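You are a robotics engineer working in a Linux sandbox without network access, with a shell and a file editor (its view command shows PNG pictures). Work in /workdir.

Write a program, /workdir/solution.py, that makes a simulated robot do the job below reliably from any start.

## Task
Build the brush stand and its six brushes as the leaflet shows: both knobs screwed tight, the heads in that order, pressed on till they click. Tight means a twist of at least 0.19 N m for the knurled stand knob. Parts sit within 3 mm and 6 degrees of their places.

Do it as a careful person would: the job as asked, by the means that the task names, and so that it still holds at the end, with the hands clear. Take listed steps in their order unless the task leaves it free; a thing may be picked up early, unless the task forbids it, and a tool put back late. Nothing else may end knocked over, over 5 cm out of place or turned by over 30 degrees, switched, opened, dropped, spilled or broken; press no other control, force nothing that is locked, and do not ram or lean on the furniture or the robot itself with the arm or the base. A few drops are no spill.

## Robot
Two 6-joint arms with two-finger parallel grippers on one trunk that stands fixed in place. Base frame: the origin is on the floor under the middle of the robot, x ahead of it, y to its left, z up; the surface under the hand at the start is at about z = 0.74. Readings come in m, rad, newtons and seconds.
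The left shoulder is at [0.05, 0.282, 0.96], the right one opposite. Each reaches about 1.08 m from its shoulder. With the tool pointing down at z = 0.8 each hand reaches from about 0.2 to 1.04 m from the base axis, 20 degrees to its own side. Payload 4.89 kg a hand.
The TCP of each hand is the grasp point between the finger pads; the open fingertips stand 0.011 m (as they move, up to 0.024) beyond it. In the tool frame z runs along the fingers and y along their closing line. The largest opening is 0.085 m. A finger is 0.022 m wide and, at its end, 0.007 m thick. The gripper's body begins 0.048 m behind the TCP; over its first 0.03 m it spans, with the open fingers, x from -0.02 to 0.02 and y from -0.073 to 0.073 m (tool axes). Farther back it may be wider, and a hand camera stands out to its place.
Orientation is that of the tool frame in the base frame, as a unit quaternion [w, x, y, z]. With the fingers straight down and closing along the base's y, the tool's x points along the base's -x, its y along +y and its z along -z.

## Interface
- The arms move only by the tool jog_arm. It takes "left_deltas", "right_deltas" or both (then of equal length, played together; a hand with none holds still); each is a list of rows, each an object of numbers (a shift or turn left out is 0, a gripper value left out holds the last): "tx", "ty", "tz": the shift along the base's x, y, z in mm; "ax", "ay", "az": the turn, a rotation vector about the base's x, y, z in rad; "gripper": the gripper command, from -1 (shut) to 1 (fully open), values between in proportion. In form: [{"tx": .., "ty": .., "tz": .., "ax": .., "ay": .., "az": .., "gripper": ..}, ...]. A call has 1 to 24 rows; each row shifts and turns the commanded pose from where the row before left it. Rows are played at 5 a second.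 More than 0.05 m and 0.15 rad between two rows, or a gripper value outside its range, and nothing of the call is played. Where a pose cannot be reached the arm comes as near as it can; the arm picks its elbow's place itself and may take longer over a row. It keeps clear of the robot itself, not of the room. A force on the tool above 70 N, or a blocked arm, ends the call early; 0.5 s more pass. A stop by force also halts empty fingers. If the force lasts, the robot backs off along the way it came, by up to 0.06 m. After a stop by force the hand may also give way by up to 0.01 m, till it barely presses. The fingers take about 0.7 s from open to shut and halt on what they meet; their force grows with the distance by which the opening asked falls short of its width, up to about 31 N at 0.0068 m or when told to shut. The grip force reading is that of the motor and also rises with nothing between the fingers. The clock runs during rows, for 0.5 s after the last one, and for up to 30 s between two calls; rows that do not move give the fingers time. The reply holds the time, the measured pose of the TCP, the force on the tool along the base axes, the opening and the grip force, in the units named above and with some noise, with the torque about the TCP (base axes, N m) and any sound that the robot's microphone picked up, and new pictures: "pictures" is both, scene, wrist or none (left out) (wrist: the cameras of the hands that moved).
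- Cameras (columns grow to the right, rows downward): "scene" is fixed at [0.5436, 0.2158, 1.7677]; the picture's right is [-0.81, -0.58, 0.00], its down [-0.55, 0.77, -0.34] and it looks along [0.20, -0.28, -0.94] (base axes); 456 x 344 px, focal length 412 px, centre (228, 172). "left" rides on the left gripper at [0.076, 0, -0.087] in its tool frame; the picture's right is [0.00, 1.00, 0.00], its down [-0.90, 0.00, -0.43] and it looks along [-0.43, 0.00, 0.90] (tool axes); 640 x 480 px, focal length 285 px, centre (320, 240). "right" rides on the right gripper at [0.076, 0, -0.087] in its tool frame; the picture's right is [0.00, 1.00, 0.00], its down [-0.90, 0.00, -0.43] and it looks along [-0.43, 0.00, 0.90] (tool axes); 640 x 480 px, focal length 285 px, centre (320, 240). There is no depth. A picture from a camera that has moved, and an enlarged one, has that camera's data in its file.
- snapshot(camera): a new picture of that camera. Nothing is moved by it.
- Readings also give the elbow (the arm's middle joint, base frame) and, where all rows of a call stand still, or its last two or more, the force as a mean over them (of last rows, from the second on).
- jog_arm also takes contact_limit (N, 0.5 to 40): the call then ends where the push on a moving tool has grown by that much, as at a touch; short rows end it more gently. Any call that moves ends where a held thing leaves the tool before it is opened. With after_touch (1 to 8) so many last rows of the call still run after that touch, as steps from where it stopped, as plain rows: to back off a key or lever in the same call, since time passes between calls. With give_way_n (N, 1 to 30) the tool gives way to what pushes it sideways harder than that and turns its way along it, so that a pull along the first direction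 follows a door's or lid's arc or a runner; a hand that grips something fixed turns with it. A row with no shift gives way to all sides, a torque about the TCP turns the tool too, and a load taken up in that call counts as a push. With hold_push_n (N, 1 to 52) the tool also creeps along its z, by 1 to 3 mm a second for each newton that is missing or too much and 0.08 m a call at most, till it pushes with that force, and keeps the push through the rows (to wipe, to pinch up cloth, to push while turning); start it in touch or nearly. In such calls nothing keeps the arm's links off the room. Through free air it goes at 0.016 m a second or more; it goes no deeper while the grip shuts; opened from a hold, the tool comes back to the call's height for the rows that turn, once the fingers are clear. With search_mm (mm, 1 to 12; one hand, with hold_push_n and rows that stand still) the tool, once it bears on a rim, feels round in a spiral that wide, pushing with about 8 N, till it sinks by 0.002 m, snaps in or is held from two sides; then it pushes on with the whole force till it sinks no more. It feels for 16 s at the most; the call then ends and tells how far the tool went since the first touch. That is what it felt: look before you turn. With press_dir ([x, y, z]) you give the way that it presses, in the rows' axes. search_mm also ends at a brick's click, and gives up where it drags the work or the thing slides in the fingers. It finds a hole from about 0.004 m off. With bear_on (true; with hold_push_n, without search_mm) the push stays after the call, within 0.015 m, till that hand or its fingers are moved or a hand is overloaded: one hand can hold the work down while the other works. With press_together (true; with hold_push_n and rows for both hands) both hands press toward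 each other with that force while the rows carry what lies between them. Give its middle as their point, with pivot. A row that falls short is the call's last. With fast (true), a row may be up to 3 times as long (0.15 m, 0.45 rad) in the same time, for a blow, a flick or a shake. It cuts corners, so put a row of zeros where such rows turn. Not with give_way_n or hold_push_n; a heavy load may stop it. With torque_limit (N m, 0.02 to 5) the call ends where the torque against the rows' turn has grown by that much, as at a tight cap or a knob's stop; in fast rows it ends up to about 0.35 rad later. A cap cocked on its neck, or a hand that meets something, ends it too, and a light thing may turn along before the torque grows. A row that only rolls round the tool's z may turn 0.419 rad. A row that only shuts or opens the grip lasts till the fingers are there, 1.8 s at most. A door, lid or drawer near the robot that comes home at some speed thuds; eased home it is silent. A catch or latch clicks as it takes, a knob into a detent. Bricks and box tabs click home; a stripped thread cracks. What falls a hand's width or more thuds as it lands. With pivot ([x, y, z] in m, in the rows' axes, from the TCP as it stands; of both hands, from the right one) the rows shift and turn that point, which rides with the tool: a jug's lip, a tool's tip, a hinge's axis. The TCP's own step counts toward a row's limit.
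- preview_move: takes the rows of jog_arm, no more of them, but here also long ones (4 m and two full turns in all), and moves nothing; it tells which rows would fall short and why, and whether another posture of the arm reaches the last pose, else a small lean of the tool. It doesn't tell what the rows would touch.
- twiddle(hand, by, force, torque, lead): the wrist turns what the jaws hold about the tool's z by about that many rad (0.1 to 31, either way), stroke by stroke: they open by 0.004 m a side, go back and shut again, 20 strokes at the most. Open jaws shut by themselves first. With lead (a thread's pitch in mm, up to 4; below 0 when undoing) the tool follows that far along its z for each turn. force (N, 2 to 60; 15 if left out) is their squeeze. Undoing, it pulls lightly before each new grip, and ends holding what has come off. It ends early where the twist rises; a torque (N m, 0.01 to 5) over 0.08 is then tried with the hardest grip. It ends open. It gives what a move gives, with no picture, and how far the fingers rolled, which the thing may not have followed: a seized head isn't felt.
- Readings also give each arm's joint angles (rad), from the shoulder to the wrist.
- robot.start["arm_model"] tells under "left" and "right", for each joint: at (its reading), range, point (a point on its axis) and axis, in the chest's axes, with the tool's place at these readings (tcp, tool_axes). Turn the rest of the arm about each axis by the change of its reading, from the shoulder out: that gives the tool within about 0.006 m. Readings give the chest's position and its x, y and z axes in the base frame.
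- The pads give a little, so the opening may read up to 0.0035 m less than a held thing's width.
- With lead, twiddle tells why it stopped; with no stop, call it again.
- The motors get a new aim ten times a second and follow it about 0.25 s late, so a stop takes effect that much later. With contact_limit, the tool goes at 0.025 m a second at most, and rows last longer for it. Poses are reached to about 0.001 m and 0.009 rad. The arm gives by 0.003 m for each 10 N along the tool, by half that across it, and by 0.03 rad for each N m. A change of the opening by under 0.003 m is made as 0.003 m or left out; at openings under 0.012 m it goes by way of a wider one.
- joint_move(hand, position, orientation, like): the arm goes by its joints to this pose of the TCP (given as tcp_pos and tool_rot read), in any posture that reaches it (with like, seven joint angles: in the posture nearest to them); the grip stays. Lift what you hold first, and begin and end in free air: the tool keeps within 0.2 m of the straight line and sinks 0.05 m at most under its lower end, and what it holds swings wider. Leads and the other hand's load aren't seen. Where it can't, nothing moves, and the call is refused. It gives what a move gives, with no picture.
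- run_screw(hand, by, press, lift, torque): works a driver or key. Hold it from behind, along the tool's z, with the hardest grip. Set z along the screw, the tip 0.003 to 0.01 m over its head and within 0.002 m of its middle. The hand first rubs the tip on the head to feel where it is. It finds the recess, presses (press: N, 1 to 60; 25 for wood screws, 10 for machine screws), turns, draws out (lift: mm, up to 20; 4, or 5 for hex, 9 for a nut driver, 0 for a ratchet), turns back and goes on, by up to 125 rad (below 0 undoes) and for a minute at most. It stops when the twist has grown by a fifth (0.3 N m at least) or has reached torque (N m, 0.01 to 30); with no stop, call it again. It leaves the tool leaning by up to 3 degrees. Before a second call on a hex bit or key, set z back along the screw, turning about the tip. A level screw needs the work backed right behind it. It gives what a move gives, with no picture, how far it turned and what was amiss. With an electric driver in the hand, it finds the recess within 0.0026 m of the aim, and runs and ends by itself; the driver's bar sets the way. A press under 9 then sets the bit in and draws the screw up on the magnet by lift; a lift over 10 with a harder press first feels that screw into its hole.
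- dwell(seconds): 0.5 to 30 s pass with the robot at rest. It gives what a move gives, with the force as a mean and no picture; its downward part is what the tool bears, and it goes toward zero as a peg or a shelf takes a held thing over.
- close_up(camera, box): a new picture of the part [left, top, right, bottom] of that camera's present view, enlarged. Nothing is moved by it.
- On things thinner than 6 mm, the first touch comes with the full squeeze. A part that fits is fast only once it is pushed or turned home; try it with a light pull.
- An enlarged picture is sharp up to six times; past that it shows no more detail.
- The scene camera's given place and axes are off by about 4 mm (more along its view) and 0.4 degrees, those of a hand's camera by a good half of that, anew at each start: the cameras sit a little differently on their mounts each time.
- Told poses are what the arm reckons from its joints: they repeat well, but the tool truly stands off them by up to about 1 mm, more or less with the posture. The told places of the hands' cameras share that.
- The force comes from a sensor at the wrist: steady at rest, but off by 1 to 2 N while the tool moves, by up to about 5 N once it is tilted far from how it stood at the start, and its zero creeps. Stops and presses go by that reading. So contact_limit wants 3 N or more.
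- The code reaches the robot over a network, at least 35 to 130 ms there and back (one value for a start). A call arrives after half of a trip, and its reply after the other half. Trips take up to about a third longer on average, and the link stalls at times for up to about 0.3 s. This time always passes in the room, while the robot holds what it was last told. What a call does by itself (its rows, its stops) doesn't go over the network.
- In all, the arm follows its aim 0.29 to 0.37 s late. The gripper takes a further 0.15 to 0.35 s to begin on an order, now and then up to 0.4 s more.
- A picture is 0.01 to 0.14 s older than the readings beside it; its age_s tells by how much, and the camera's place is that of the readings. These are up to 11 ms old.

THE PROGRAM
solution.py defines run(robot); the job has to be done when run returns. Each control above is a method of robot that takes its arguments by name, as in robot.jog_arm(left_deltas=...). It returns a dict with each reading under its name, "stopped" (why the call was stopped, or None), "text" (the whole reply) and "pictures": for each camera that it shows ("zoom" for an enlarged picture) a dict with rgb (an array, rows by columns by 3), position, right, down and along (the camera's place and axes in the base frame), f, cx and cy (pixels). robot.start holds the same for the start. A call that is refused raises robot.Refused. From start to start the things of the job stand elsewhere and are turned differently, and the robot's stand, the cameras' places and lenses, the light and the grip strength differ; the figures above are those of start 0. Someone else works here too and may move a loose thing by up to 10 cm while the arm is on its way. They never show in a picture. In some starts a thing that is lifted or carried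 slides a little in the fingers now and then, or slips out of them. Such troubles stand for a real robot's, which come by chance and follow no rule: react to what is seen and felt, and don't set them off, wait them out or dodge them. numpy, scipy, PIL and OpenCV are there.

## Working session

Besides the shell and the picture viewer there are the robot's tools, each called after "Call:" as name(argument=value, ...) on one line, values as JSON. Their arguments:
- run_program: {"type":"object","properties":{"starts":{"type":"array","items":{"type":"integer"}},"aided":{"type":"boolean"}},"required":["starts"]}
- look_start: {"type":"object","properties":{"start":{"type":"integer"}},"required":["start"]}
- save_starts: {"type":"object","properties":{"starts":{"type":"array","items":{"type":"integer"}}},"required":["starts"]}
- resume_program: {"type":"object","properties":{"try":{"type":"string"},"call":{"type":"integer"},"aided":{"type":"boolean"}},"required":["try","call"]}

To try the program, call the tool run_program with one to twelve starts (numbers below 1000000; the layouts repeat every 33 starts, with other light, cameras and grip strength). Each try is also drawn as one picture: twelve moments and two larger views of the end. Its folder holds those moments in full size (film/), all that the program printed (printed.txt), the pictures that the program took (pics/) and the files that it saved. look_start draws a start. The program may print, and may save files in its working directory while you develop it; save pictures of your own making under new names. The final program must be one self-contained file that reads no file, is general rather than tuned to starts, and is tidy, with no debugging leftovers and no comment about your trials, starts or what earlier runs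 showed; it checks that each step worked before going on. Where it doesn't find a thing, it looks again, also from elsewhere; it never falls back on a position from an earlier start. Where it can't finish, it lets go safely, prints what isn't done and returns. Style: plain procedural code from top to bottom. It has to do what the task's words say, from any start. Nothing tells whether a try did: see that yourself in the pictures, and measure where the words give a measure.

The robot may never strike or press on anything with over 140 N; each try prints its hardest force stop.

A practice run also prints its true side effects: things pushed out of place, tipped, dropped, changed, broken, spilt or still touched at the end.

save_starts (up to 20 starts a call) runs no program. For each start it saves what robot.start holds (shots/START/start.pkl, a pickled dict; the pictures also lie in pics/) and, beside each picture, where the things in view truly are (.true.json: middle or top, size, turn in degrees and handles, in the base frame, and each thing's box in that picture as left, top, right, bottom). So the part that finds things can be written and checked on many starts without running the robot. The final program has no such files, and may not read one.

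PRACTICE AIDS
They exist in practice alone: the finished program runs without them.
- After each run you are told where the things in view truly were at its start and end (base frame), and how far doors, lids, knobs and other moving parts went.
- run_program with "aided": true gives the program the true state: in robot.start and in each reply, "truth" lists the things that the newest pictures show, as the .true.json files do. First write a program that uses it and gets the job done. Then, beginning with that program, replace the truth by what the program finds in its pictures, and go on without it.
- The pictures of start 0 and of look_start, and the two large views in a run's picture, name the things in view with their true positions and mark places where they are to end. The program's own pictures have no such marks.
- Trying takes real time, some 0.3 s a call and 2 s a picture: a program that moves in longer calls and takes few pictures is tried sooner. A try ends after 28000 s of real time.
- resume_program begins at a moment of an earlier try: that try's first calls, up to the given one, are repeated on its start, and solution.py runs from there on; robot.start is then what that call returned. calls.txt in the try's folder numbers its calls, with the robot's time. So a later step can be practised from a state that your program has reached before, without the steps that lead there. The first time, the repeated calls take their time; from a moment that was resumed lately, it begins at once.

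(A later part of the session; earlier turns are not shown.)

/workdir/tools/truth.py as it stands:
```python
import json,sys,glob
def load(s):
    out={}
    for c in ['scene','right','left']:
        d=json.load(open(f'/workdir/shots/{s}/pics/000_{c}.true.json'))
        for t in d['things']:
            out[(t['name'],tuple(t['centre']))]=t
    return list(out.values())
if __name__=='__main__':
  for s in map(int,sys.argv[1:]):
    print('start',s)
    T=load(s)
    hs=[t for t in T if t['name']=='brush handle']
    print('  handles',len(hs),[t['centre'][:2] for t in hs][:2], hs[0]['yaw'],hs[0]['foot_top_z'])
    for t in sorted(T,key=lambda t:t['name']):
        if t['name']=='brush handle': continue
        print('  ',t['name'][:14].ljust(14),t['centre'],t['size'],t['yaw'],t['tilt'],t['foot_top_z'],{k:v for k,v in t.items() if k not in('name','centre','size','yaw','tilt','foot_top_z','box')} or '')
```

```bash
cd /workdir; python3 -c "
import cv2,numpy as np
for k in range(3):
    ims=[]
    for s in range(k*12,k*12+12):
        im=cv2.imread(f'shots/{s}/pics/000_scene.png') if s<33 else np.zeros((344,456,3),np.uint8)
        cv2.putText(im,str(s),(5,25),0,0.8,(0,0,255),2); ims.append(im)
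    cv2.imwrite(f'v/m{k}.png',np.vstack([np.hstack(ims[i*4:i*4+4]) for i in range(3)]))
"
cat > tools/tab.py <<'E'
import sys; sys.path.insert(0,'tools')
from truth import load
names=set()
for s in range(33):
    T=load(s)
    names|={(t['name'],tuple(t['size'])) for t in T}
    r=[t for t in T if 'rail' in t['name']][0]
    y0=r['centre'][1]
    line=f"{s:2d} rail {r['centre'][0]} {y0:5.2f} {r['yaw']} |"
    for t in sorted(T,key=lambda t:t['name']):
        if 'head' in t['name'] or 'knob' in t['name']:
            c=t['centre']
            line+=f" {t['name'][:4]}({c[0]*1000:.0f},{(c[1]-y0)*1000:.0f},{c[2]*1000:.0f} t{t['tilt']})"
    print(line)
print(names)
E
python3 tools/tab.py
```

```text
 0 rail 0.921  0.00 -90.0 | blen(639,-184,766 t90) blus(734,145,770 t82) buff(642,-73,770 t82) high(635,60,769 t85) knur(749,-308,767 t0) knur(970,-335,749 t0) powd(713,287,773 t79)
 1 rail 0.921  0.05 -90.0 | blen(728,-314,766 t90) blus(833,387,752 t81) buff(640,-246,769 t81) high(688,309,769 t85) knur(825,-343,767 t0) knur(605,-179,753 t87) powd(602,-66,766 t55)
 2 rail 0.921  0.10 -90.0 | blen(689,-212,766 t90) blus(983,342,752 t83) buff(788,-414,752 t82) high(752,24,769 t84) knur(764,-266,767 t0) knur(738,-43,767 t0) powd(688,-327,773 t79)
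 3 rail 0.921  0.00 -90.0 | blen(930,-342,766 t90) blus(726,189,770 t82) buff(775,-223,769 t81) high(663,283,769 t84) knur(706,-327,767 t0) knur(868,-205,767 t0) powd(692,-2,772 t79)
 4 rail 0.921 -0.05 -90.0 | blen(767,-335,766 t90) blus(599,-28,763 t58) buff(857,-436,751 t81) high(632,207,769 t85) knur(743,-149,767 t0) knur(825,-333,767 t0) powd(667,-256,773 t79)
 5 rail 0.921  0.10 -90.0 | blen(732,-169,766 t90) blus(706,35,770 t82) buff(699,-14,769 t82) high(644,-261,769 t84) knur(699,-351,767 t0) knur(994,-295,749 t180) powd(594,61,760 t98)
 6 rail 0.921 -0.10 -90.0 | blen(749,-14,766 t90) blus(707,296,770 t81) buff(602,-25,761 t107) high(650,169,769 t85) knur(643,-95,767 t0) knur(737,-160,767 t0) powd(719,171,772 t79)
 7 rail 0.921  0.05 -90.0 | blen(676,19,766 t90) blus(745,-5,770 t82) buff(848,-262,770 t82) high(671,294,769 t85) knur(964,-382,753 t87) knur(663,-290,767 t0) powd(643,104,772 t78)
 8 rail 0.921  0.00 -90.0 | blen(626,99,766 t90) blus(629,240,770 t82) buff(674,-218,769 t81) high(740,-275,769 t85) knur(621,-61,767 t0) knur(901,-379,749 t0) powd(715,-151,772 t78)
 9 rail 0.921  0.00 -90.0 | blen(802,-325,766 t90) blus(710,215,770 t82) buff(815,-262,770 t82) high(654,41,769 t85) knur(728,-402,749 t180) knur(668,-275,767 t0) powd(714,-159,773 t79)
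10 rail 0.921  0.05 -90.0 | blen(927,-199,766 t90) blus(669,31,770 t82) buff(641,125,769 t81) high(733,103,769 t84) knur(750,12,767 t0) knur(734,-208,767 t0) powd(637,245,773 t79)
11 rail 0.921  0.00 -90.0 | blen(600,48,748 t90) blus(731,169,770 t82) buff(681,-314,769 t81) high(723,219,769 t85) knur(792,-213,767 t0) knur(718,-28,767 t0) powd(729,-259,773 t79)
12 rail 0.921  0.00 -90.0 | blen(663,-48,766 t90) blus(724,198,770 t82) buff(831,-437,751 t82) high(661,-9,769 t85) knur(740,-281,767 t0) knur(816,-206,767 t0) powd(674,-274,773 t79)
13 rail 0.921  0.00 -90.0 | blen(604,103,748 t90) blus(745,1,770 t81) buff(683,-128,769 t82) high(675,299,769 t85) knur(828,-289,767 t0) knur(860,-384,753 t87) powd(732,-57,772 t78)
14 rail 0.921  0.00 -90.0 | blen(734,169,766 t90) blus(625,247,769 t79) buff(624,132,768 t80) high(704,-194,769 t85) knur(816,-217,767 t0) knur(842,-339,767 t0) powd(822,215,772 t79)
15 rail 0.921 -0.10 -90.0 | blen(590,-70,748 t90) blus(983,281,752 t83) buff(676,-265,769 t81) high(647,193,769 t84) knur(728,18,767 t0) knur(753,-319,767 t0) powd(744,-99,773 t79)
16 rail 0.921  0.00 -90.0 | blen(731,-77,766 t90) blus(740,151,770 t82) buff(645,-149,769 t81) high(624,-49,769 t85) knur(754,-284,767 t0) knur(856,-347,767 t0) powd(650,256,772 t78)
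17 rail 0.921  0.05 -90.0 | blen(863,-217,766 t90) blus(645,270,770 t82) buff(748,-275,770 t82) high(717,347,769 t85) knur(698,-210,767 t0) knur(746,-357,767 t0) powd(636,96,773 t79)
18 rail 0.921  0.00 -90.0 | blen(640,-244,766 t90) blus(933,330,770 t82) buff(924,-363,768 t80) high(649,206,769 t84) knur(714,-108,767 t0) knur(661,-302,767 t0) powd(728,-189,773 t79)
19 rail 0.921  0.00 -90.0 | blen(967,-285,748 t90) blus(620,275,769 t79) buff(692,-296,769 t81) high(646,-219,769 t84) knur(758,-296,767 t0) knur(793,-352,767 t0) powd(599,-138,754 t80)
20 rail 0.921  0.10 -90.0 | blen(771,-316,766 t90) blus(912,213,770 t82) buff(798,-488,752 t82) high(643,299,769 t84) knur(833,-268,767 t0) knur(716,-337,767 t0) powd(641,239,773 t79)
21 rail 0.921  0.00 -90.0 | blen(893,-342,766 t90) blus(743,40,770 t82) buff(680,45,769 t82) high(621,32,768 t86) knur(952,-361,767 t0) knur(727,-69,767 t0) powd(649,-28,773 t79)
22 rail 0.921 -0.10 -90.0 | blen(604,196,748 t90) blus(809,379,761 t113) buff(664,-134,769 t81) high(595,123,751 t85) knur(817,-222,767 t0) knur(631,-87,767 t0) powd(631,78,773 t79)
23 rail 0.921 -0.10 -90.0 | blen(638,119,766 t90) blus(837,478,752 t81) buff(777,-236,769 t81) high(715,-126,769 t85) knur(730,-270,767 t0) knur(618,-76,767 t0) powd(629,58,772 t79)
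24 rail 0.921  0.05 -90.0 | blen(623,-60,765 t88) blus(644,26,770 t82) buff(746,-328,770 t82) high(795,-253,769 t85) knur(769,-206,767 t0) knur(869,-350,767 t0) powd(687,150,773 t79)
25 rail 0.921 -0.10 -90.0 | blen(637,8,766 t90) blus(694,251,770 t82) buff(633,51,770 t82) high(582,-202,751 t84) knur(707,-38,767 t0) knur(658,-182,767 t0) powd(700,-330,773 t79)
26 rail 0.921  0.00 -90.0 | blen(651,-21,766 t90) blus(1011,391,752 t81) buff(933,-359,768 t79) high(822,-217,769 t85) knur(690,-270,767 t0) knur(936,-244,767 t0) powd(672,282,773 t79)
27 rail 0.921  0.10 -90.0 | blen(913,-341,766 t90) blus(764,354,770 t82) buff(594,-157,760 t58) high(643,-60,769 t84) knur(714,53,767 t0) knur(678,-157,767 t0) powd(755,-240,772 t78)
28 rail 0.921  0.00 -90.0 | blen(644,-251,766 t90) blus(875,451,752 t81) buff(807,-417,751 t81) high(628,26,769 t85) knur(713,10,767 t0) knur(692,-320,767 t0) powd(668,-200,772 t79)
29 rail 0.921 -0.10 -90.0 | blen(651,-141,766 t90) blus(640,-64,770 t81) buff(798,-265,769 t81) high(706,137,769 t84) knur(631,-197,767 t0) knur(926,-389,753 t87) powd(638,114,773 t79)
30 rail 0.921 -0.10 -90.0 | blen(718,-76,766 t90) blus(919,388,762 t62) buff(700,-345,769 t81) high(632,-80,768 t83) knur(690,-143,767 t0) knur(874,-356,767 t0) powd(722,221,773 t79)
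31 rail 0.921  0.00 -90.0 | blen(668,176,766 t90) blus(639,-77,770 t82) buff(844,-230,769 t82) high(932,207,769 t84) knur(928,-245,767 t0) knur(601,-213,749 t0) powd(720,-264,773 t79)
32 rail 0.921  0.00 -90.0 | blen(712,198,766 t90) blus(849,425,752 t81) buff(763,-420,751 t81) high(734,-51,769 t84) knur(868,-390,753 t90) knur(842,-280,767 t0) powd(623,53,771 t76)
{('brush rail', (0.34, 0.036, 0.008)), ('highlighter brush head', (0.023, 0.023, 0.067)), ('buffing brush head', (0.03, 0.03, 0.051)), ('powder brush head', (0.036, 0.036, 0.07)), ('knurled stand knob', (0.026, 0.026, 0.018)), ('blusher brush head', (0.03, 0.03, 0.063)), ('brush handle', (0.014, 0.014, 0.105)), ('blending brush head', (0.016, 0.016, 0.053)), ('square stand post', (0.016, 0.016, 0.073))}
```

View /workdir/v/m0.png

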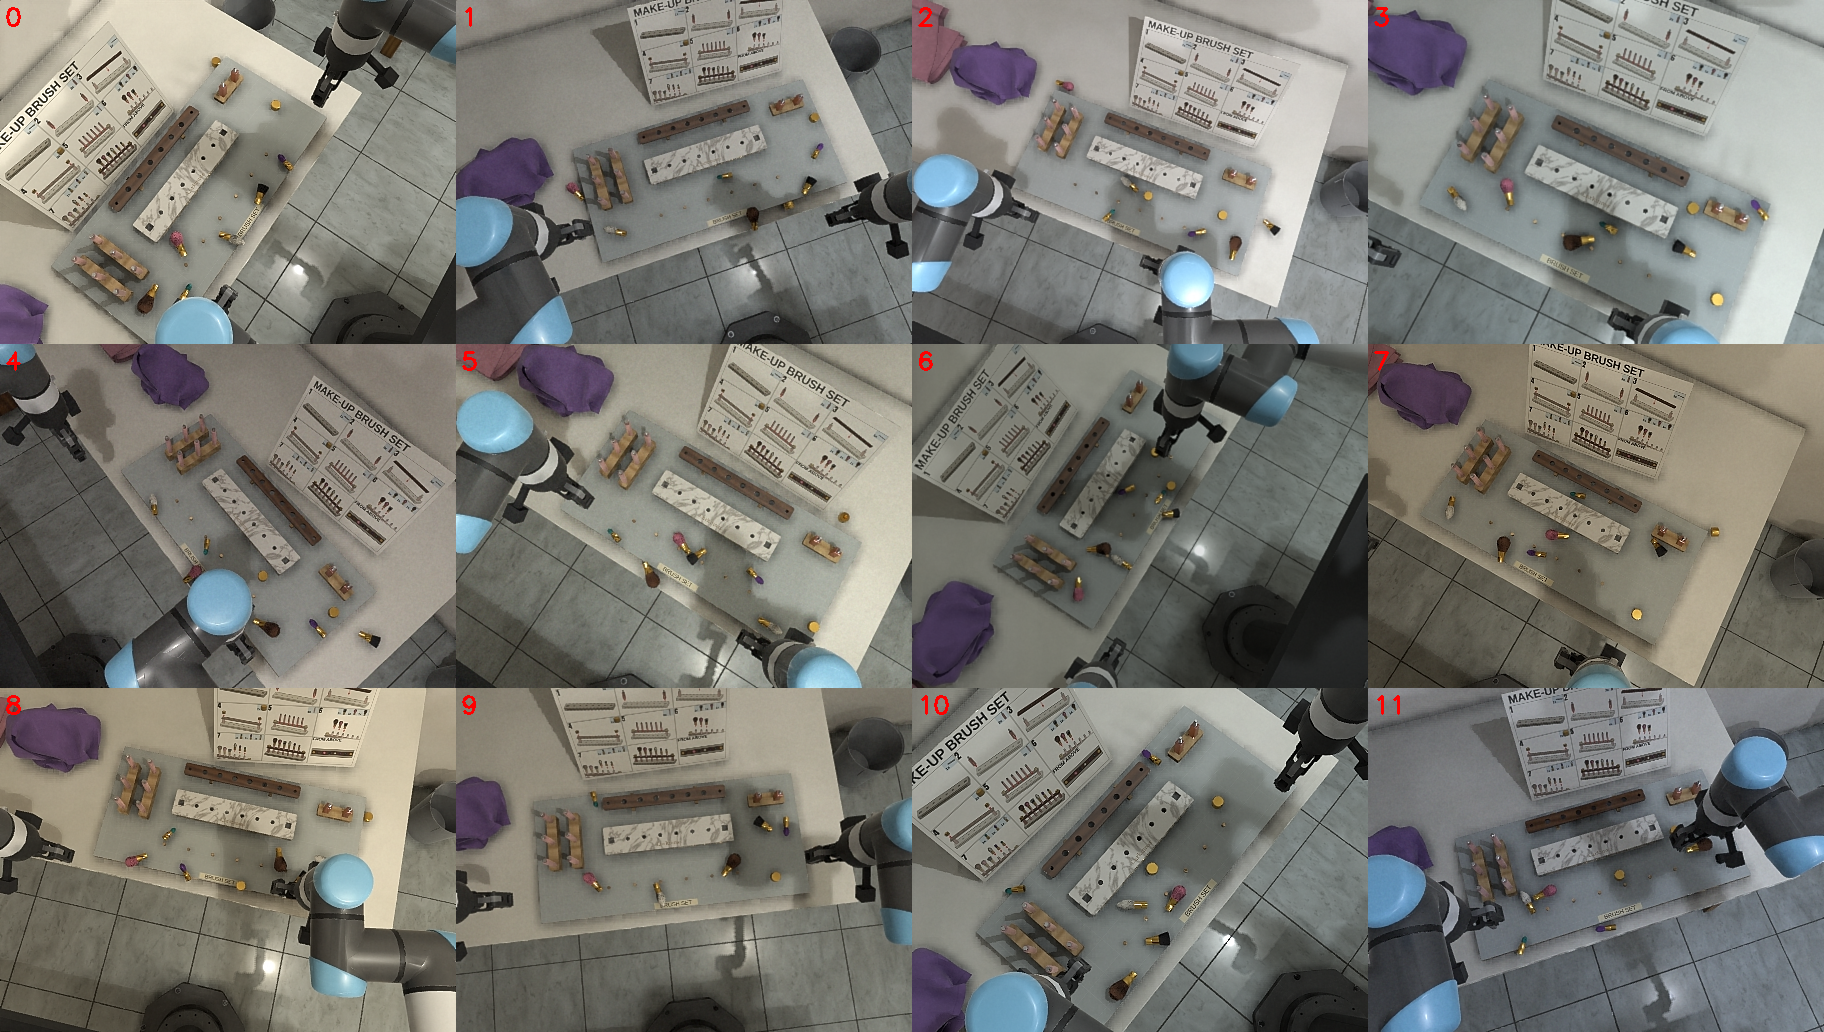

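View /workdir/v/m1.png

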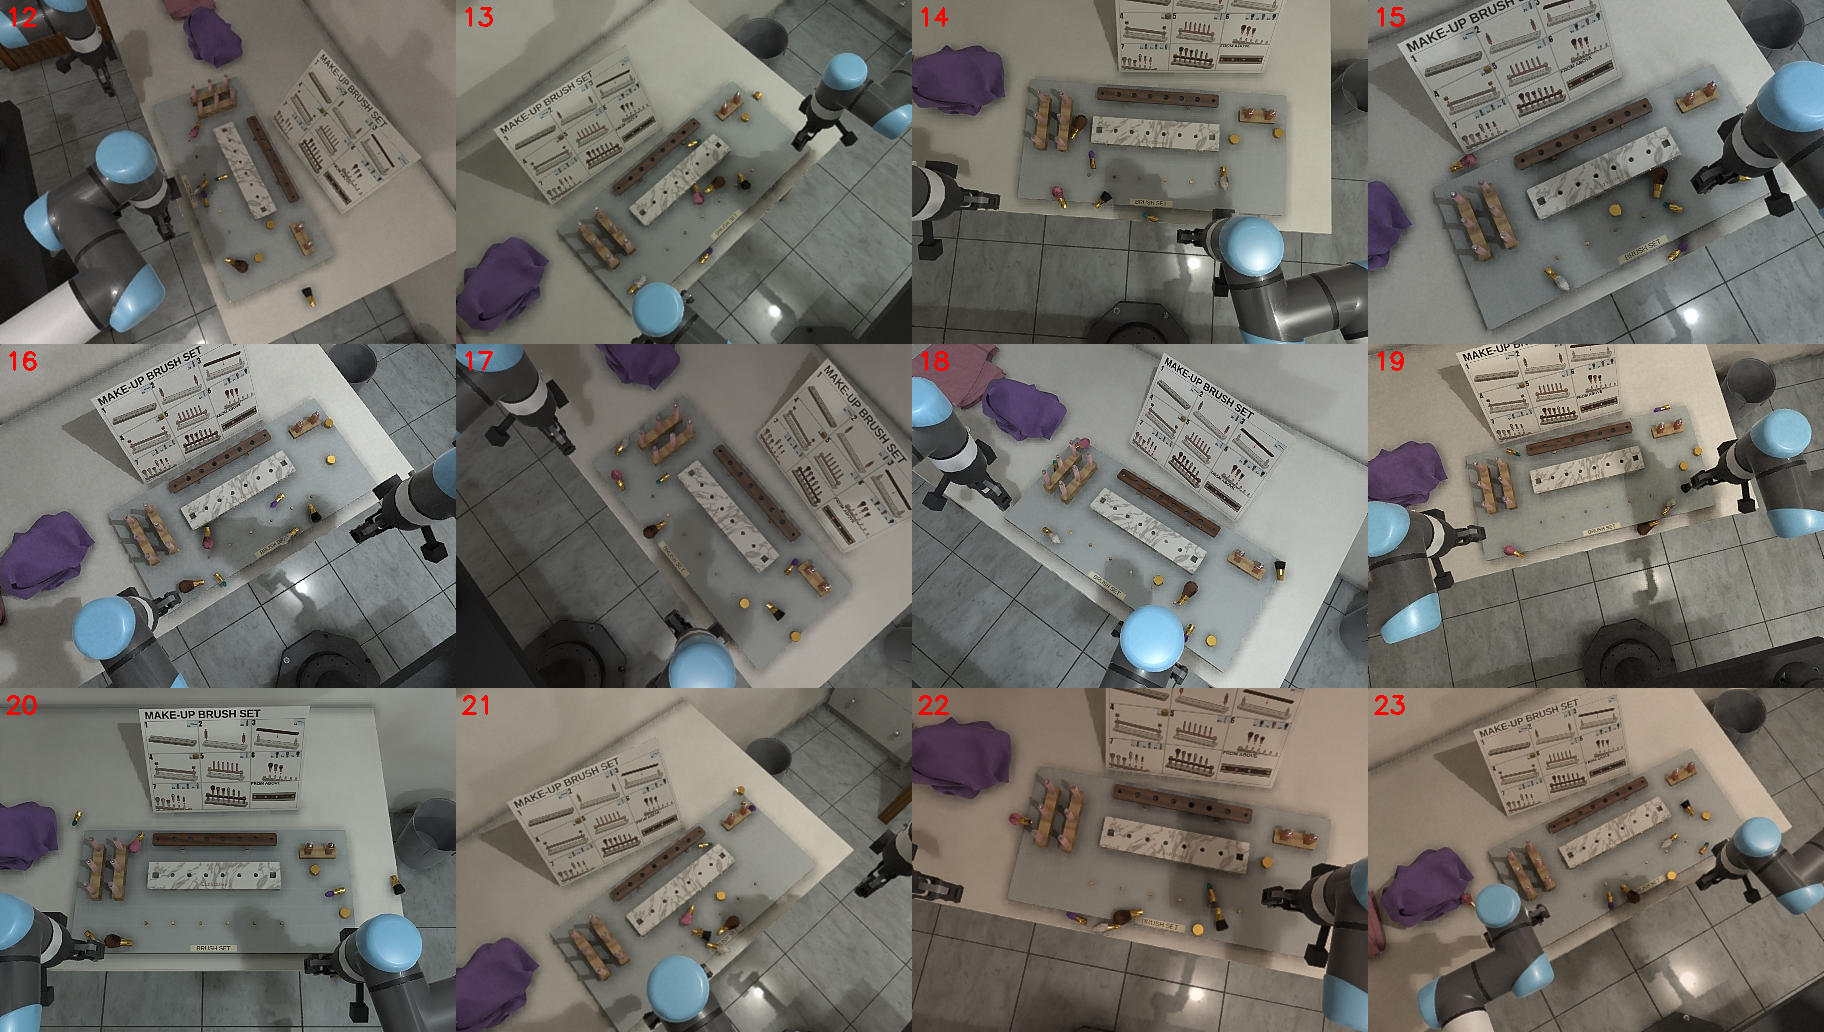

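View /workdir/v/m2.png

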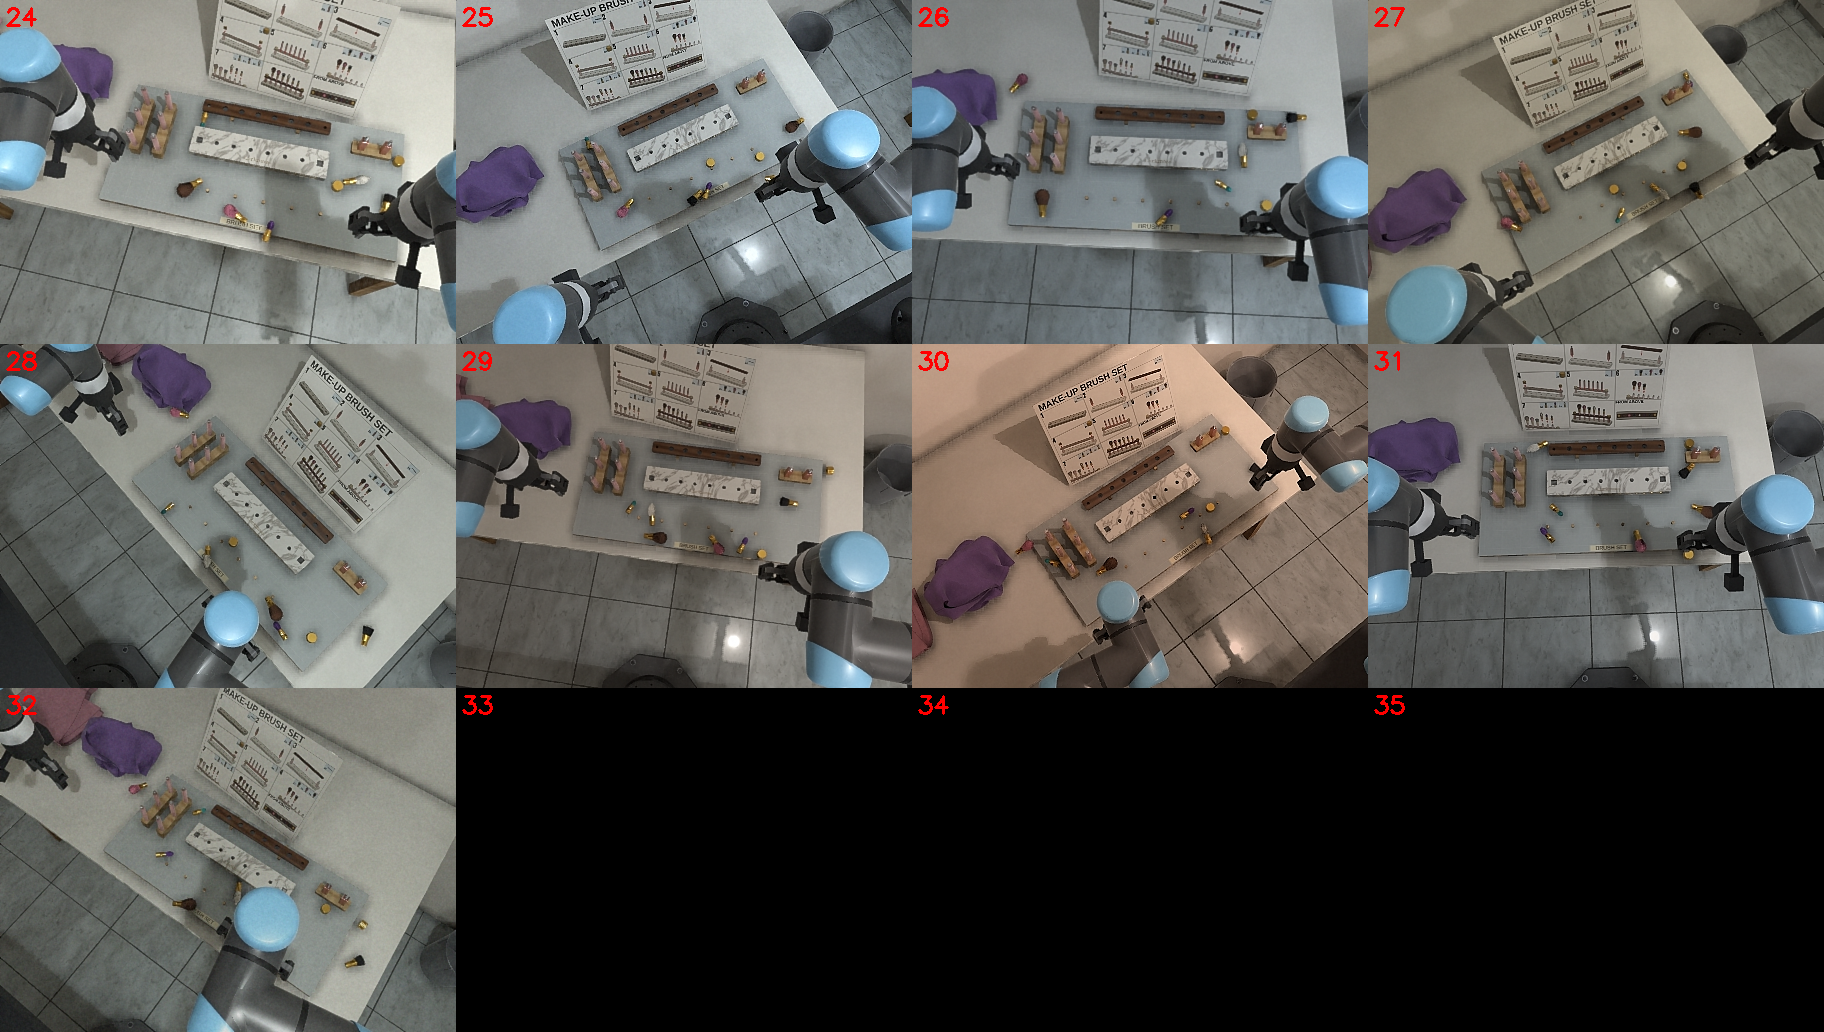

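```bash
cd /workdir; cat > tools/lib0.py <<'E'
import numpy as np, cv2, os, time, pickle, sys
from scipy.spatial.transform import Rotation as Rot
S={}
def upd(r):
    S['r']=r; return r
def pose(h):
    r=S['r']; q=r[h+'_tool_rot']
    return np.array(r[h+'_tcp_pos']), Rot.from_quat([q[1],q[2],q[3],q[0]]).as_matrix()
DOWN=np.diag([-1.,1,-1])
def rz(a): return Rot.from_rotvec([0,0,np.radians(a)]).as_matrix()
def ry(a): return Rot.from_rotvec([0,np.radians(a),0]).as_matrix()
def rx(a): return Rot.from_rotvec([np.radians(a),0,0]).as_matrix()
def go(robot,h,p,R=None,g=None,step=0.04,**kw):
    p0,R0=pose(h)
    if R is None: R=R0
    d=np.array(p)-p0; w=Rot.from_matrix(R@R0.T).as_rotvec()
    n=max(1,int(np.ceil(max(np.linalg.norm(d)/step,np.linalg.norm(w)/0.14))))
    row=dict(tx=d[0]*1000/n,ty=d[1]*1000/n,tz=d[2]*1000/n,ax=w[0]/n,ay=w[1]/n,az=w[2]/n)
    row={k:float(v) for k,v in row.items()}
    if g is not None: row['gripper']=g
    while n>0:
        k=min(n,24); n-=k
        r=upd(robot.jog_arm(**{h+'_deltas':[row]*k},**kw))
        if r['stopped']: print('STOP',r['stopped']); break
    return r
def save(pic,name):
    cv2.imwrite(name+'.png',pic['rgb'][:,:,::-1])
    pickle.dump({k:v for k,v in pic.items()},open(name+'.pkl','wb'))
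E
cat tools/lib0.py > solution.py; cat >> solution.py <<'E'
def run(robot):
    upd(robot.start)
    print(os.getcwd(), os.listdir('.'), os.path.exists('/workdir/tools'), sys.version)
    print([a for a in dir(robot) if not a.startswith('_')])
    r=robot.close_up(camera='scene',box=[130,10,320,135]); print(r['text']); print({k:v for k,v in r['pictures']['zoom'].items() if k!='rgb'}, r['pictures']['zoom']['rgb'].shape)
    y0=0.1
    r=go(robot,'right',[0.85,y0,1.10],ry(-25)@DOWN); print(r['text'])
    r=robot.snapshot(camera='right'); save(r['pictures']['right'],'leaf0')
    for i,b in enumerate([[160,60,480,300],[160,120,320,240],[320,120,480,240],[240,120,400,240]]):
        r=robot.close_up(camera='right',box=b); save(r['pictures']['zoom'],f'leafz{i}')
        print(r['text'])
E
```

```text
(no output)
```

Call:
run_program(starts=[20], aided=true)

```text
start 20: the program ran to its end; ended at 4 s after 7 calls; force stops 0; side effects: none; picture: runs/004_start20/film.png
truly, at the start (base frame, m): brush rail middle [0.921, 0.1, 0.772], turned -90.0 degrees; square stand post middle [0.886, -0.152, 0.794], turned -90.0 degrees; square stand post middle [0.886, -0.208, 0.794], turned -90.0 degrees; brush handle middle [0.766, 0.41, 0.81], turned -90.0 degrees; brush handle middle [0.766, 0.35, 0.81], turned -90.0 degrees; brush handle middle [0.826, 0.41, 0.81], turned -90.0 degrees; brush handle middle [0.826, 0.35, 0.81], turned -90.0 degrees; brush handle middle [0.886, 0.41, 0.81], turned -90.0 degrees; brush handle middle [0.886, 0.35, 0.81], turned -90.0 degrees; knurled stand knob middle [0.833, -0.168, 0.767], turned -151.0 degrees; knurled stand knob middle [0.716, -0.237, 0.767], turned -159.0 degrees; powder brush head middle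 [0.641, 0.339, 0.773], turned -110.0 degrees; blusher brush head middle [0.912, 0.313, 0.77], turned 41.0 degrees; buffing brush head middle [0.798, -0.388, 0.752], turned 115.0 degrees; highlighter brush head middle [0.643, 0.399, 0.769], turned -26.0 degrees; blending brush head middle [0.771, -0.216, 0.766], turned 17.0 degrees
truly, at the end (base frame, m): brush rail middle [0.921, 0.1, 0.772], turned -90.0 degrees; square stand post middle [0.886, -0.152, 0.794], turned -90.0 degrees; square stand post middle [0.886, -0.208, 0.794], turned -90.0 degrees; brush handle middle [0.766, 0.41, 0.81], turned -90.0 degrees; brush handle middle [0.766, 0.35, 0.81], turned -90.0 degrees; brush handle middle [0.826, 0.41, 0.81], turned -90.0 degrees; brush handle middle [0.826, 0.35, 0.81], turned -90.0 degrees; brush handle middle [0.886, 0.41, 0.81], turned -90.0 degrees; brush handle middle [0.886, 0.35, 0.81], turned -90.0 degrees; knurled stand knob middle [0.833, -0.168, 0.767], turned -151.0 degrees; powder brush head middle [0.641, 0.339, 0.773], turned -110.0 degrees; blusher brush head middle [0.912, 0.313, 0.77], turned 41.0 degrees; buffing brush head middle [0.798, -0.388, 0.752], turned 115.0 degrees; highlighter brush head middle [0.643, 0.399, 0.769], turned -26.0 degrees; concealer brush head middle [0.997, 0.497, 0.747], turned -101.0 degrees; marble stand base middle [0.816, 0.1, 0.768], turned -90.0 degrees
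/workdir/runs/004_start20 ['.link', 'solution.py', 'printed.txt', 'pics'] True 3.13.15 (main, Aug  5 2026, 12:25:43) [GCC 15.3.0]
['Refused', 'start']
2.40 times; it has an f, cx and cy of its own
{'position': array([0.4334, 0.0612, 1.8803]), 'right': array([-0.006, -1.   ,  0.   ]), 'down': array([-0.9343,  0.0056, -0.3565]), 'along': array([ 0.3565, -0.0021, -0.9343]), 'f': 1067.1, 'cx': 235.2, 'cy': 410.8, 'age_s': 0.107} (344, 456, 3)
time_s: 3.4
left_tcp_pos: [0.5635, 0.3579, 1.0455]
left_tool_rot: [0.0, 0.0, 1.0, 0.0]
left_wrist_force: [0.6, -0.2, -0.2]
left_wrist_torque: [0.02, 0.09, 0.0]
left_opening: 0.0851
left_gripper_force: 0.1
left_joint angles: [-0.145, 0.023, 0.0, 1.799, 1.822, 1.571, -0.145]
left_elbow: [0.0701, 0.414, 1.385]
right_tcp_pos: [0.8435, 0.0944, 1.0982]
right_tool_rot: [0.214, 0.0, 0.977, 0.0]
right_wrist_force: [1.2, 0.4, -0.3]
right_wrist_torque: [-0.05, 0.16, -0.05]
right_opening: 0.0851
right_gripper_force: 0.0
right_joint angles: [0.489, 1.154, 0.0, 0.03, 1.567, 1.768, 0.45]
right_elbow: [0.3999, -0.231, 1.1319]
right hand out of reach, approached as far as the arm can: row 11 (row 11: joint 3 at its end (1 is at the shoulder); short by 0.009 m and 0.0 rad)
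right joints allow a turn about the tool's z of: [2.618, -3.491]
chest position: [0.0002, -0.0, 0.96]
chest axes: [[1.0, 0.0, -0.0001], [0.0, 1.0, 0.0], [0.0001, 0.0, 1.0]]
2.00 times; it has an f, cx and cy of its own
4.00 times; it has an f, cx and cy of its own
4.00 times; it has an f, cx and cy of its own
4.00 times; it has an f, cx and cy of its own
```

```bash
cd /workdir; ls runs/004_start20 runs/004_start20/pics; cat runs/004_start20/calls.txt
```

```text
runs/004_start20:
calls.txt
film
film.png
leaf0.pkl
leaf0.png
leafz0.pkl
leafz0.png
leafz1.pkl
leafz1.png
leafz2.pkl
leafz2.png
leafz3.pkl
leafz3.png
pics
printed.txt
solution.py

runs/004_start20/pics:
000_left.json
000_left.png
000_right.json
000_right.png
000_scene.json
000_scene.png
001_zoom.json
001_zoom.png
003_right.json
003_right.png
004_zoom.json
004_zoom.png
005_zoom.json
005_zoom.png
006_zoom.json
006_zoom.png
007_zoom.json
007_zoom.png
1 0.1 s close_up
2 3.4 s jog_arm
3 3.5 s snapshot
4 3.6 s close_up
5 3.8 s close_up
6 3.9 s close_up
7 4.0 s close_up
```

View /workdir/runs/004_start20/leaf0.png

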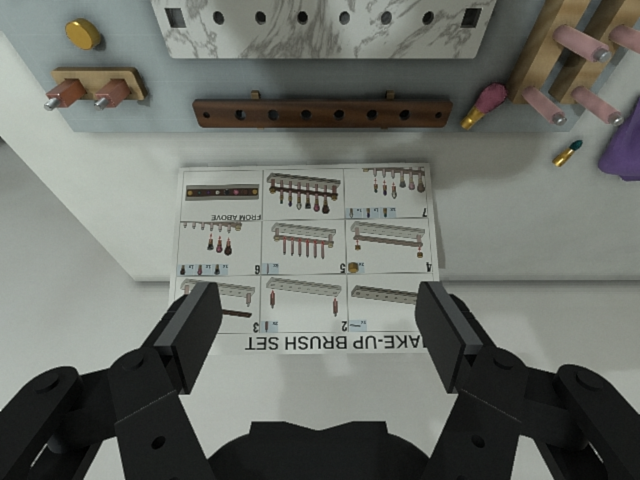

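View /workdir/runs/004_start20/film.png

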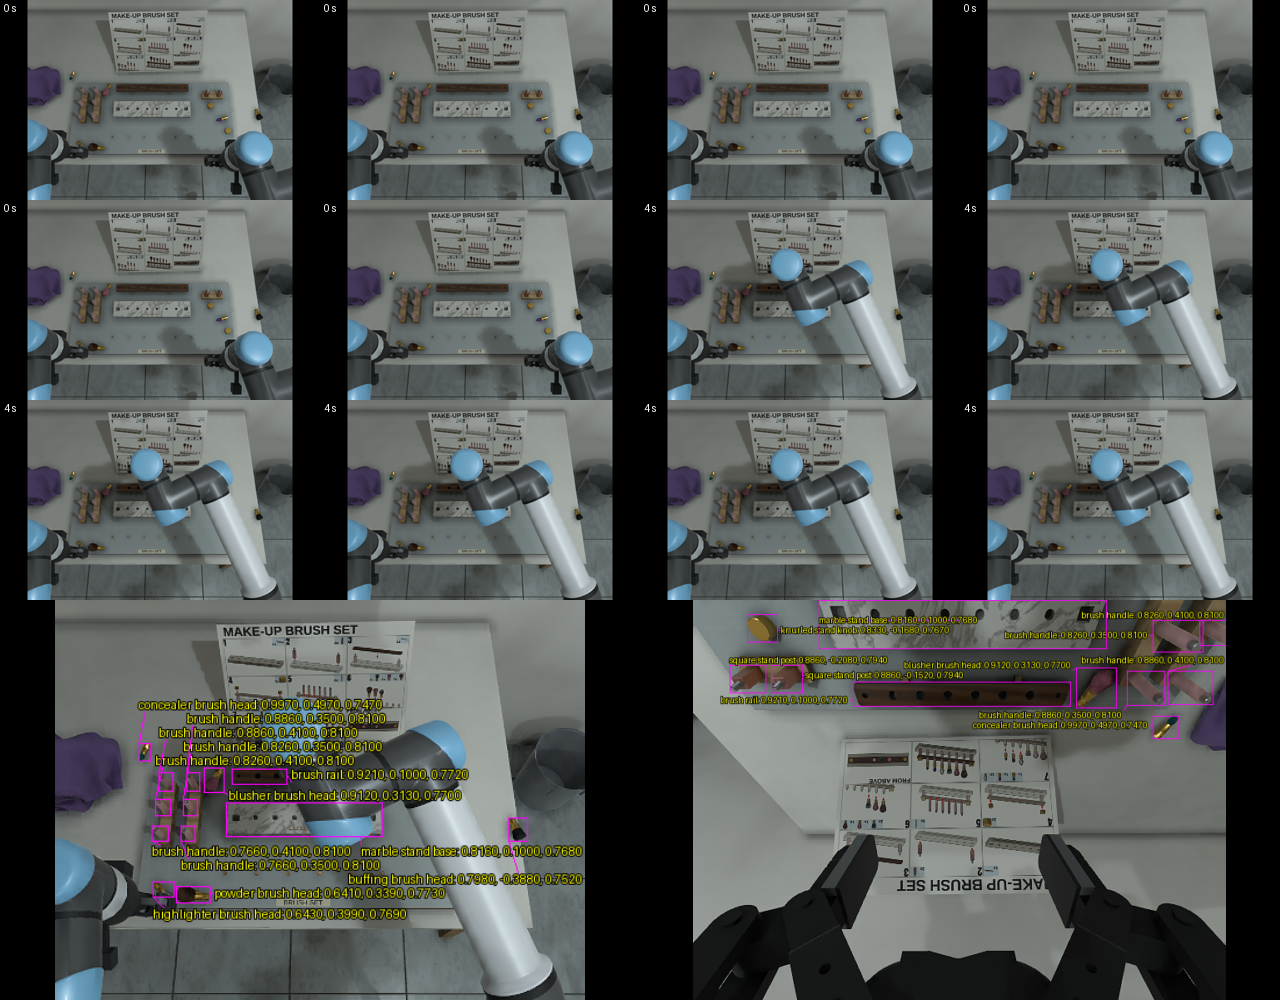

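```bash
cd /workdir; python3 -c "
import cv2,numpy as np
a=[cv2.imread(f'runs/004_start20/leafz{i}.png')[::-1,::-1] for i in range(4)]
cv2.imwrite('v/a.png',np.vstack([np.hstack([a[0],a[3]]),np.hstack([a[2],a[1]])]))
"
```

```text
(no output)
```

View /workdir/v/a.png

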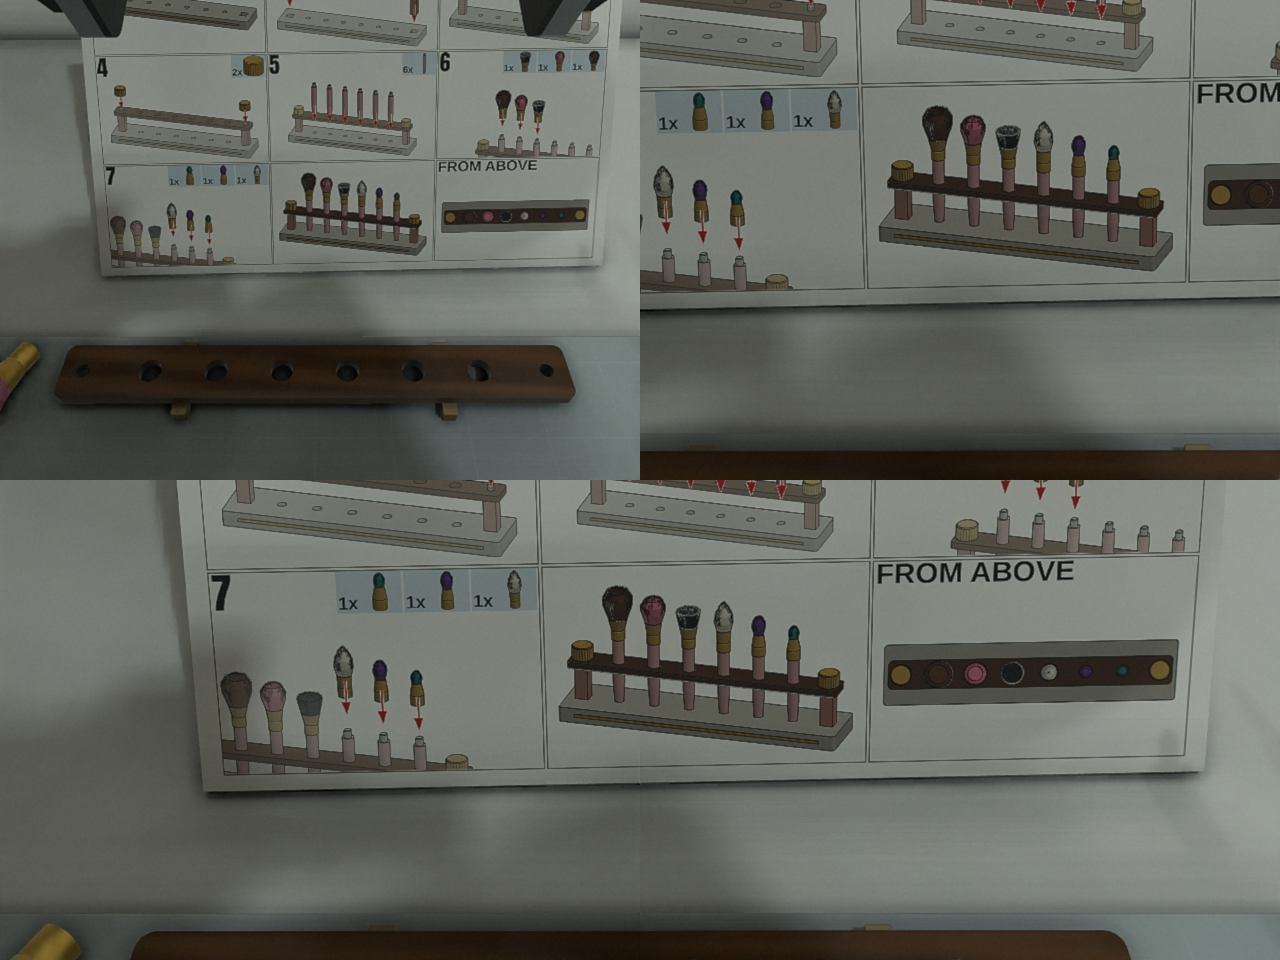

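```bash
cd /workdir
cat tools/lib0.py > solution.py; cat >> solution.py <<'E'
def proj(pic,P):
    d=np.array(P)-pic['position']; z=d@pic['along']
    return np.array([pic['cx']+pic['f']*(d@pic['right'])/z, pic['cy']+pic['f']*(d@pic['down'])/z])
def zoom(robot,h,pic,P,k,name):
    u=proj(pic,P); w,hh=640/k,480/k
    l=min(max(u[0]-w/2,0),640-w); t=min(max(u[1]-hh/2,0),480-hh)
    r=robot.close_up(camera=h,box=[l,t,l+w,t+hh]); save(r['pictures']['zoom'],name); return r
def snap(robot,h,name):
    r=robot.snapshot(camera=h); save(r['pictures'][h],name); return r['pictures'][h]
def run(robot):
    upd(robot.start)
    y0=0.1
    go(robot,'left',[0.62,0.2,1.0]); go(robot,'left',[0.80,y0+0.02,0.93],DOWN)
    p=snap(robot,'left','top0')
    zoom(robot,'left',p,[0.816,y0+0.13,0.778],4,'z0')
    zoom(robot,'left',p,[0.816,y0,0.778],4,'z1')
    zoom(robot,'left',p,[0.921,y0+0.13,0.778],4,'z2')
    zoom(robot,'left',p,[0.69,y0,0.76],4,'z3')
    go(robot,'left',[0.90,y0+0.05,1.0],ry(-25)@DOWN)
    p=snap(robot,'left','top1')
    zoom(robot,'left',p,[1.12,y0+0.08,0.92],3,'z4')
    zoom(robot,'left',p,[1.12,y0-0.08,0.92],3,'z5')
    go(robot,'left',[0.70,y0+0.28,0.95],ry(-45)@DOWN)
    go(robot,'left',[0.70,y0+0.28,0.86],ry(-60)@DOWN)
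    p=snap(robot,'left','side0')
    zoom(robot,'left',p,[0.766,y0+0.25,0.82],2.5,'z6')
    zoom(robot,'left',p,[0.766,y0+0.25,0.855],6,'z7')
    go(robot,'right',[0.70,y0-0.28,0.95],ry(-45)@DOWN)
    go(robot,'right',[0.82,y0-0.28,0.83],ry(-60)@DOWN)
    p=snap(robot,'right','side1')
    zoom(robot,'right',p,[0.886,y0-0.252,0.80],3,'z8')
    zoom(robot,'right',p,[0.833,y0-0.268,0.767],6,'z9')
    print(S['r']['text'])
E
```

```text
(no output)
```

Call:
run_program(starts=[20], aided=true)

```text
start 20: the program ran to its end; ended at 14 s after 21 calls; force stops 0; side effects: none; picture: runs/005_start20/film.png
truly, at the start (base frame, m): brush rail middle [0.921, 0.1, 0.772], turned -90.0 degrees; square stand post middle [0.886, -0.152, 0.794], turned -90.0 degrees; square stand post middle [0.886, -0.208, 0.794], turned -90.0 degrees; brush handle middle [0.766, 0.41, 0.81], turned -90.0 degrees; brush handle middle [0.766, 0.35, 0.81], turned -90.0 degrees; brush handle middle [0.826, 0.41, 0.81], turned -90.0 degrees; brush handle middle [0.826, 0.35, 0.81], turned -90.0 degrees; brush handle middle [0.886, 0.41, 0.81], turned -90.0 degrees; brush handle middle [0.886, 0.35, 0.81], turned -90.0 degrees; knurled stand knob middle [0.833, -0.168, 0.767], turned -151.0 degrees; knurled stand knob middle [0.716, -0.237, 0.767], turned -159.0 degrees; powder brush head middle [0.641, 0.339, 0.773], turned -110.0 degrees; blusher brush head middle [0.912, 0.313, 0.77], turned 41.0 degrees; buffing brush head middle [0.798, -0.388, 0.752], turned 115.0 degrees; highlighter brush head middle [0.643, 0.399, 0.769], turned -26.0 degrees; blending brush head middle [0.771, -0.216, 0.766], turned 17.0 degrees
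truly, at the end (base frame, m): brush rail middle [0.921, 0.1, 0.772], turned -90.0 degrees; square stand post middle [0.886, -0.152, 0.794], turned -90.0 degrees; square stand post middle [0.886, -0.208, 0.794], turned -90.0 degrees; brush handle middle [0.766, 0.41, 0.81], turned -90.0 degrees; brush handle middle [0.766, 0.35, 0.81], turned -90.0 degrees; brush handle middle [0.826, 0.41, 0.81], turned -90.0 degrees; brush handle middle [0.826, 0.35, 0.81], turned -90.0 degrees; brush handle middle [0.886, 0.41, 0.81], turned -90.0 degrees; brush handle middle [0.886, 0.35, 0.81], turned -90.0 degrees; knurled stand knob middle [0.833, -0.168, 0.767], turned -151.0 degrees; powder brush head middle [0.641, 0.339, 0.773], turned -110.0 degrees; blusher brush head middle [0.912, 0.313, 0.77], turned 41.0 degrees; buffing brush head middle [0.798, -0.388, 0.752], turned 115.0 degrees; highlighter brush head middle [0.643, 0.399, 0.769], turned -26.0 degrees; blending brush head middle [0.771, -0.216, 0.766], turned 17.0 degrees; concealer brush head middle [0.997, 0.497, 0.747], turned -101.0 degrees
time_s: 13.8
left_tcp_pos: [0.7001, 0.3806, 0.859]
left_tool_rot: [0.502, -0.002, 0.865, 0.0]
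left_wrist_force: [-2.6, 0.7, 1.1]
left_wrist_torque: [0.01, -0.04, -0.04]
left_opening: 0.0851
left_gripper_force: 0.0
left_joint angles: [-0.223, 0.728, 0.0, 2.215, 3.985, 1.379, -0.11]
left_elbow: [0.3369, 0.476, 1.2771]
right_tcp_pos: [0.8197, -0.1809, 0.8294]
right_tool_rot: [0.502, 0.0, 0.865, -0.002]
right_wrist_force: [2.4, 1.2, -0.4]
right_wrist_torque: [-0.06, 0.18, -0.23]
right_opening: 0.0851
right_gripper_force: 0.1
right_joint angles: [0.185, 0.951, 0.0, 1.689, 3.683, 1.735, 0.093]
right_elbow: [0.3991, -0.3488, 1.2071]
right joints allow a turn about the tool's z of: [2.967, -3.142]
chest position: [0.0, -0.0, 0.96]
chest axes: [[1.0, 0.0001, 0.0001], [-0.0001, 1.0, 0.0], [-0.0001, 0.0, 1.0]]
```

```bash
cd /workdir; cat > tools/mont.py <<'E'
import sys,cv2,numpy as np
# usage: mont.py out cols scale files...
out,cols,sc=sys.argv[1],int(sys.argv[2]),float(sys.argv[3])
ims=[]
for f in sys.argv[4:]:
    flip=f.endswith('^'); f=f.rstrip('^')
    im=cv2.imread(f)
    if flip: im=np.ascontiguousarray(im[::-1,::-1])
    im=cv2.resize(im,(int(640*sc),int(480*sc)),interpolation=cv2.INTER_AREA)
    cv2.putText(im,f.split('/')[-1][:-4],(3,14),0,0.5,(0,255,255),1); ims.append(im)
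while len(ims)%cols: ims.append(np.zeros_like(ims[0]))
cv2.imwrite(out,np.vstack([np.hstack(ims[i:i+cols]) for i in range(0,len(ims),cols)]))
E
R=runs/005_start20; python3 tools/mont.py v/a.png 3 1 $R/top0.png $R/z0.png $R/z1.png $R/z2.png $R/z3.png $R/side0.png^;  python3 tools/mont.py v/b.png 3 1 $R/z4.png^ $R/z5.png^ $R/z6.png^ $R/z7.png^ $R/z8.png^ $R/z9.png^
```

```text
(no output)
```

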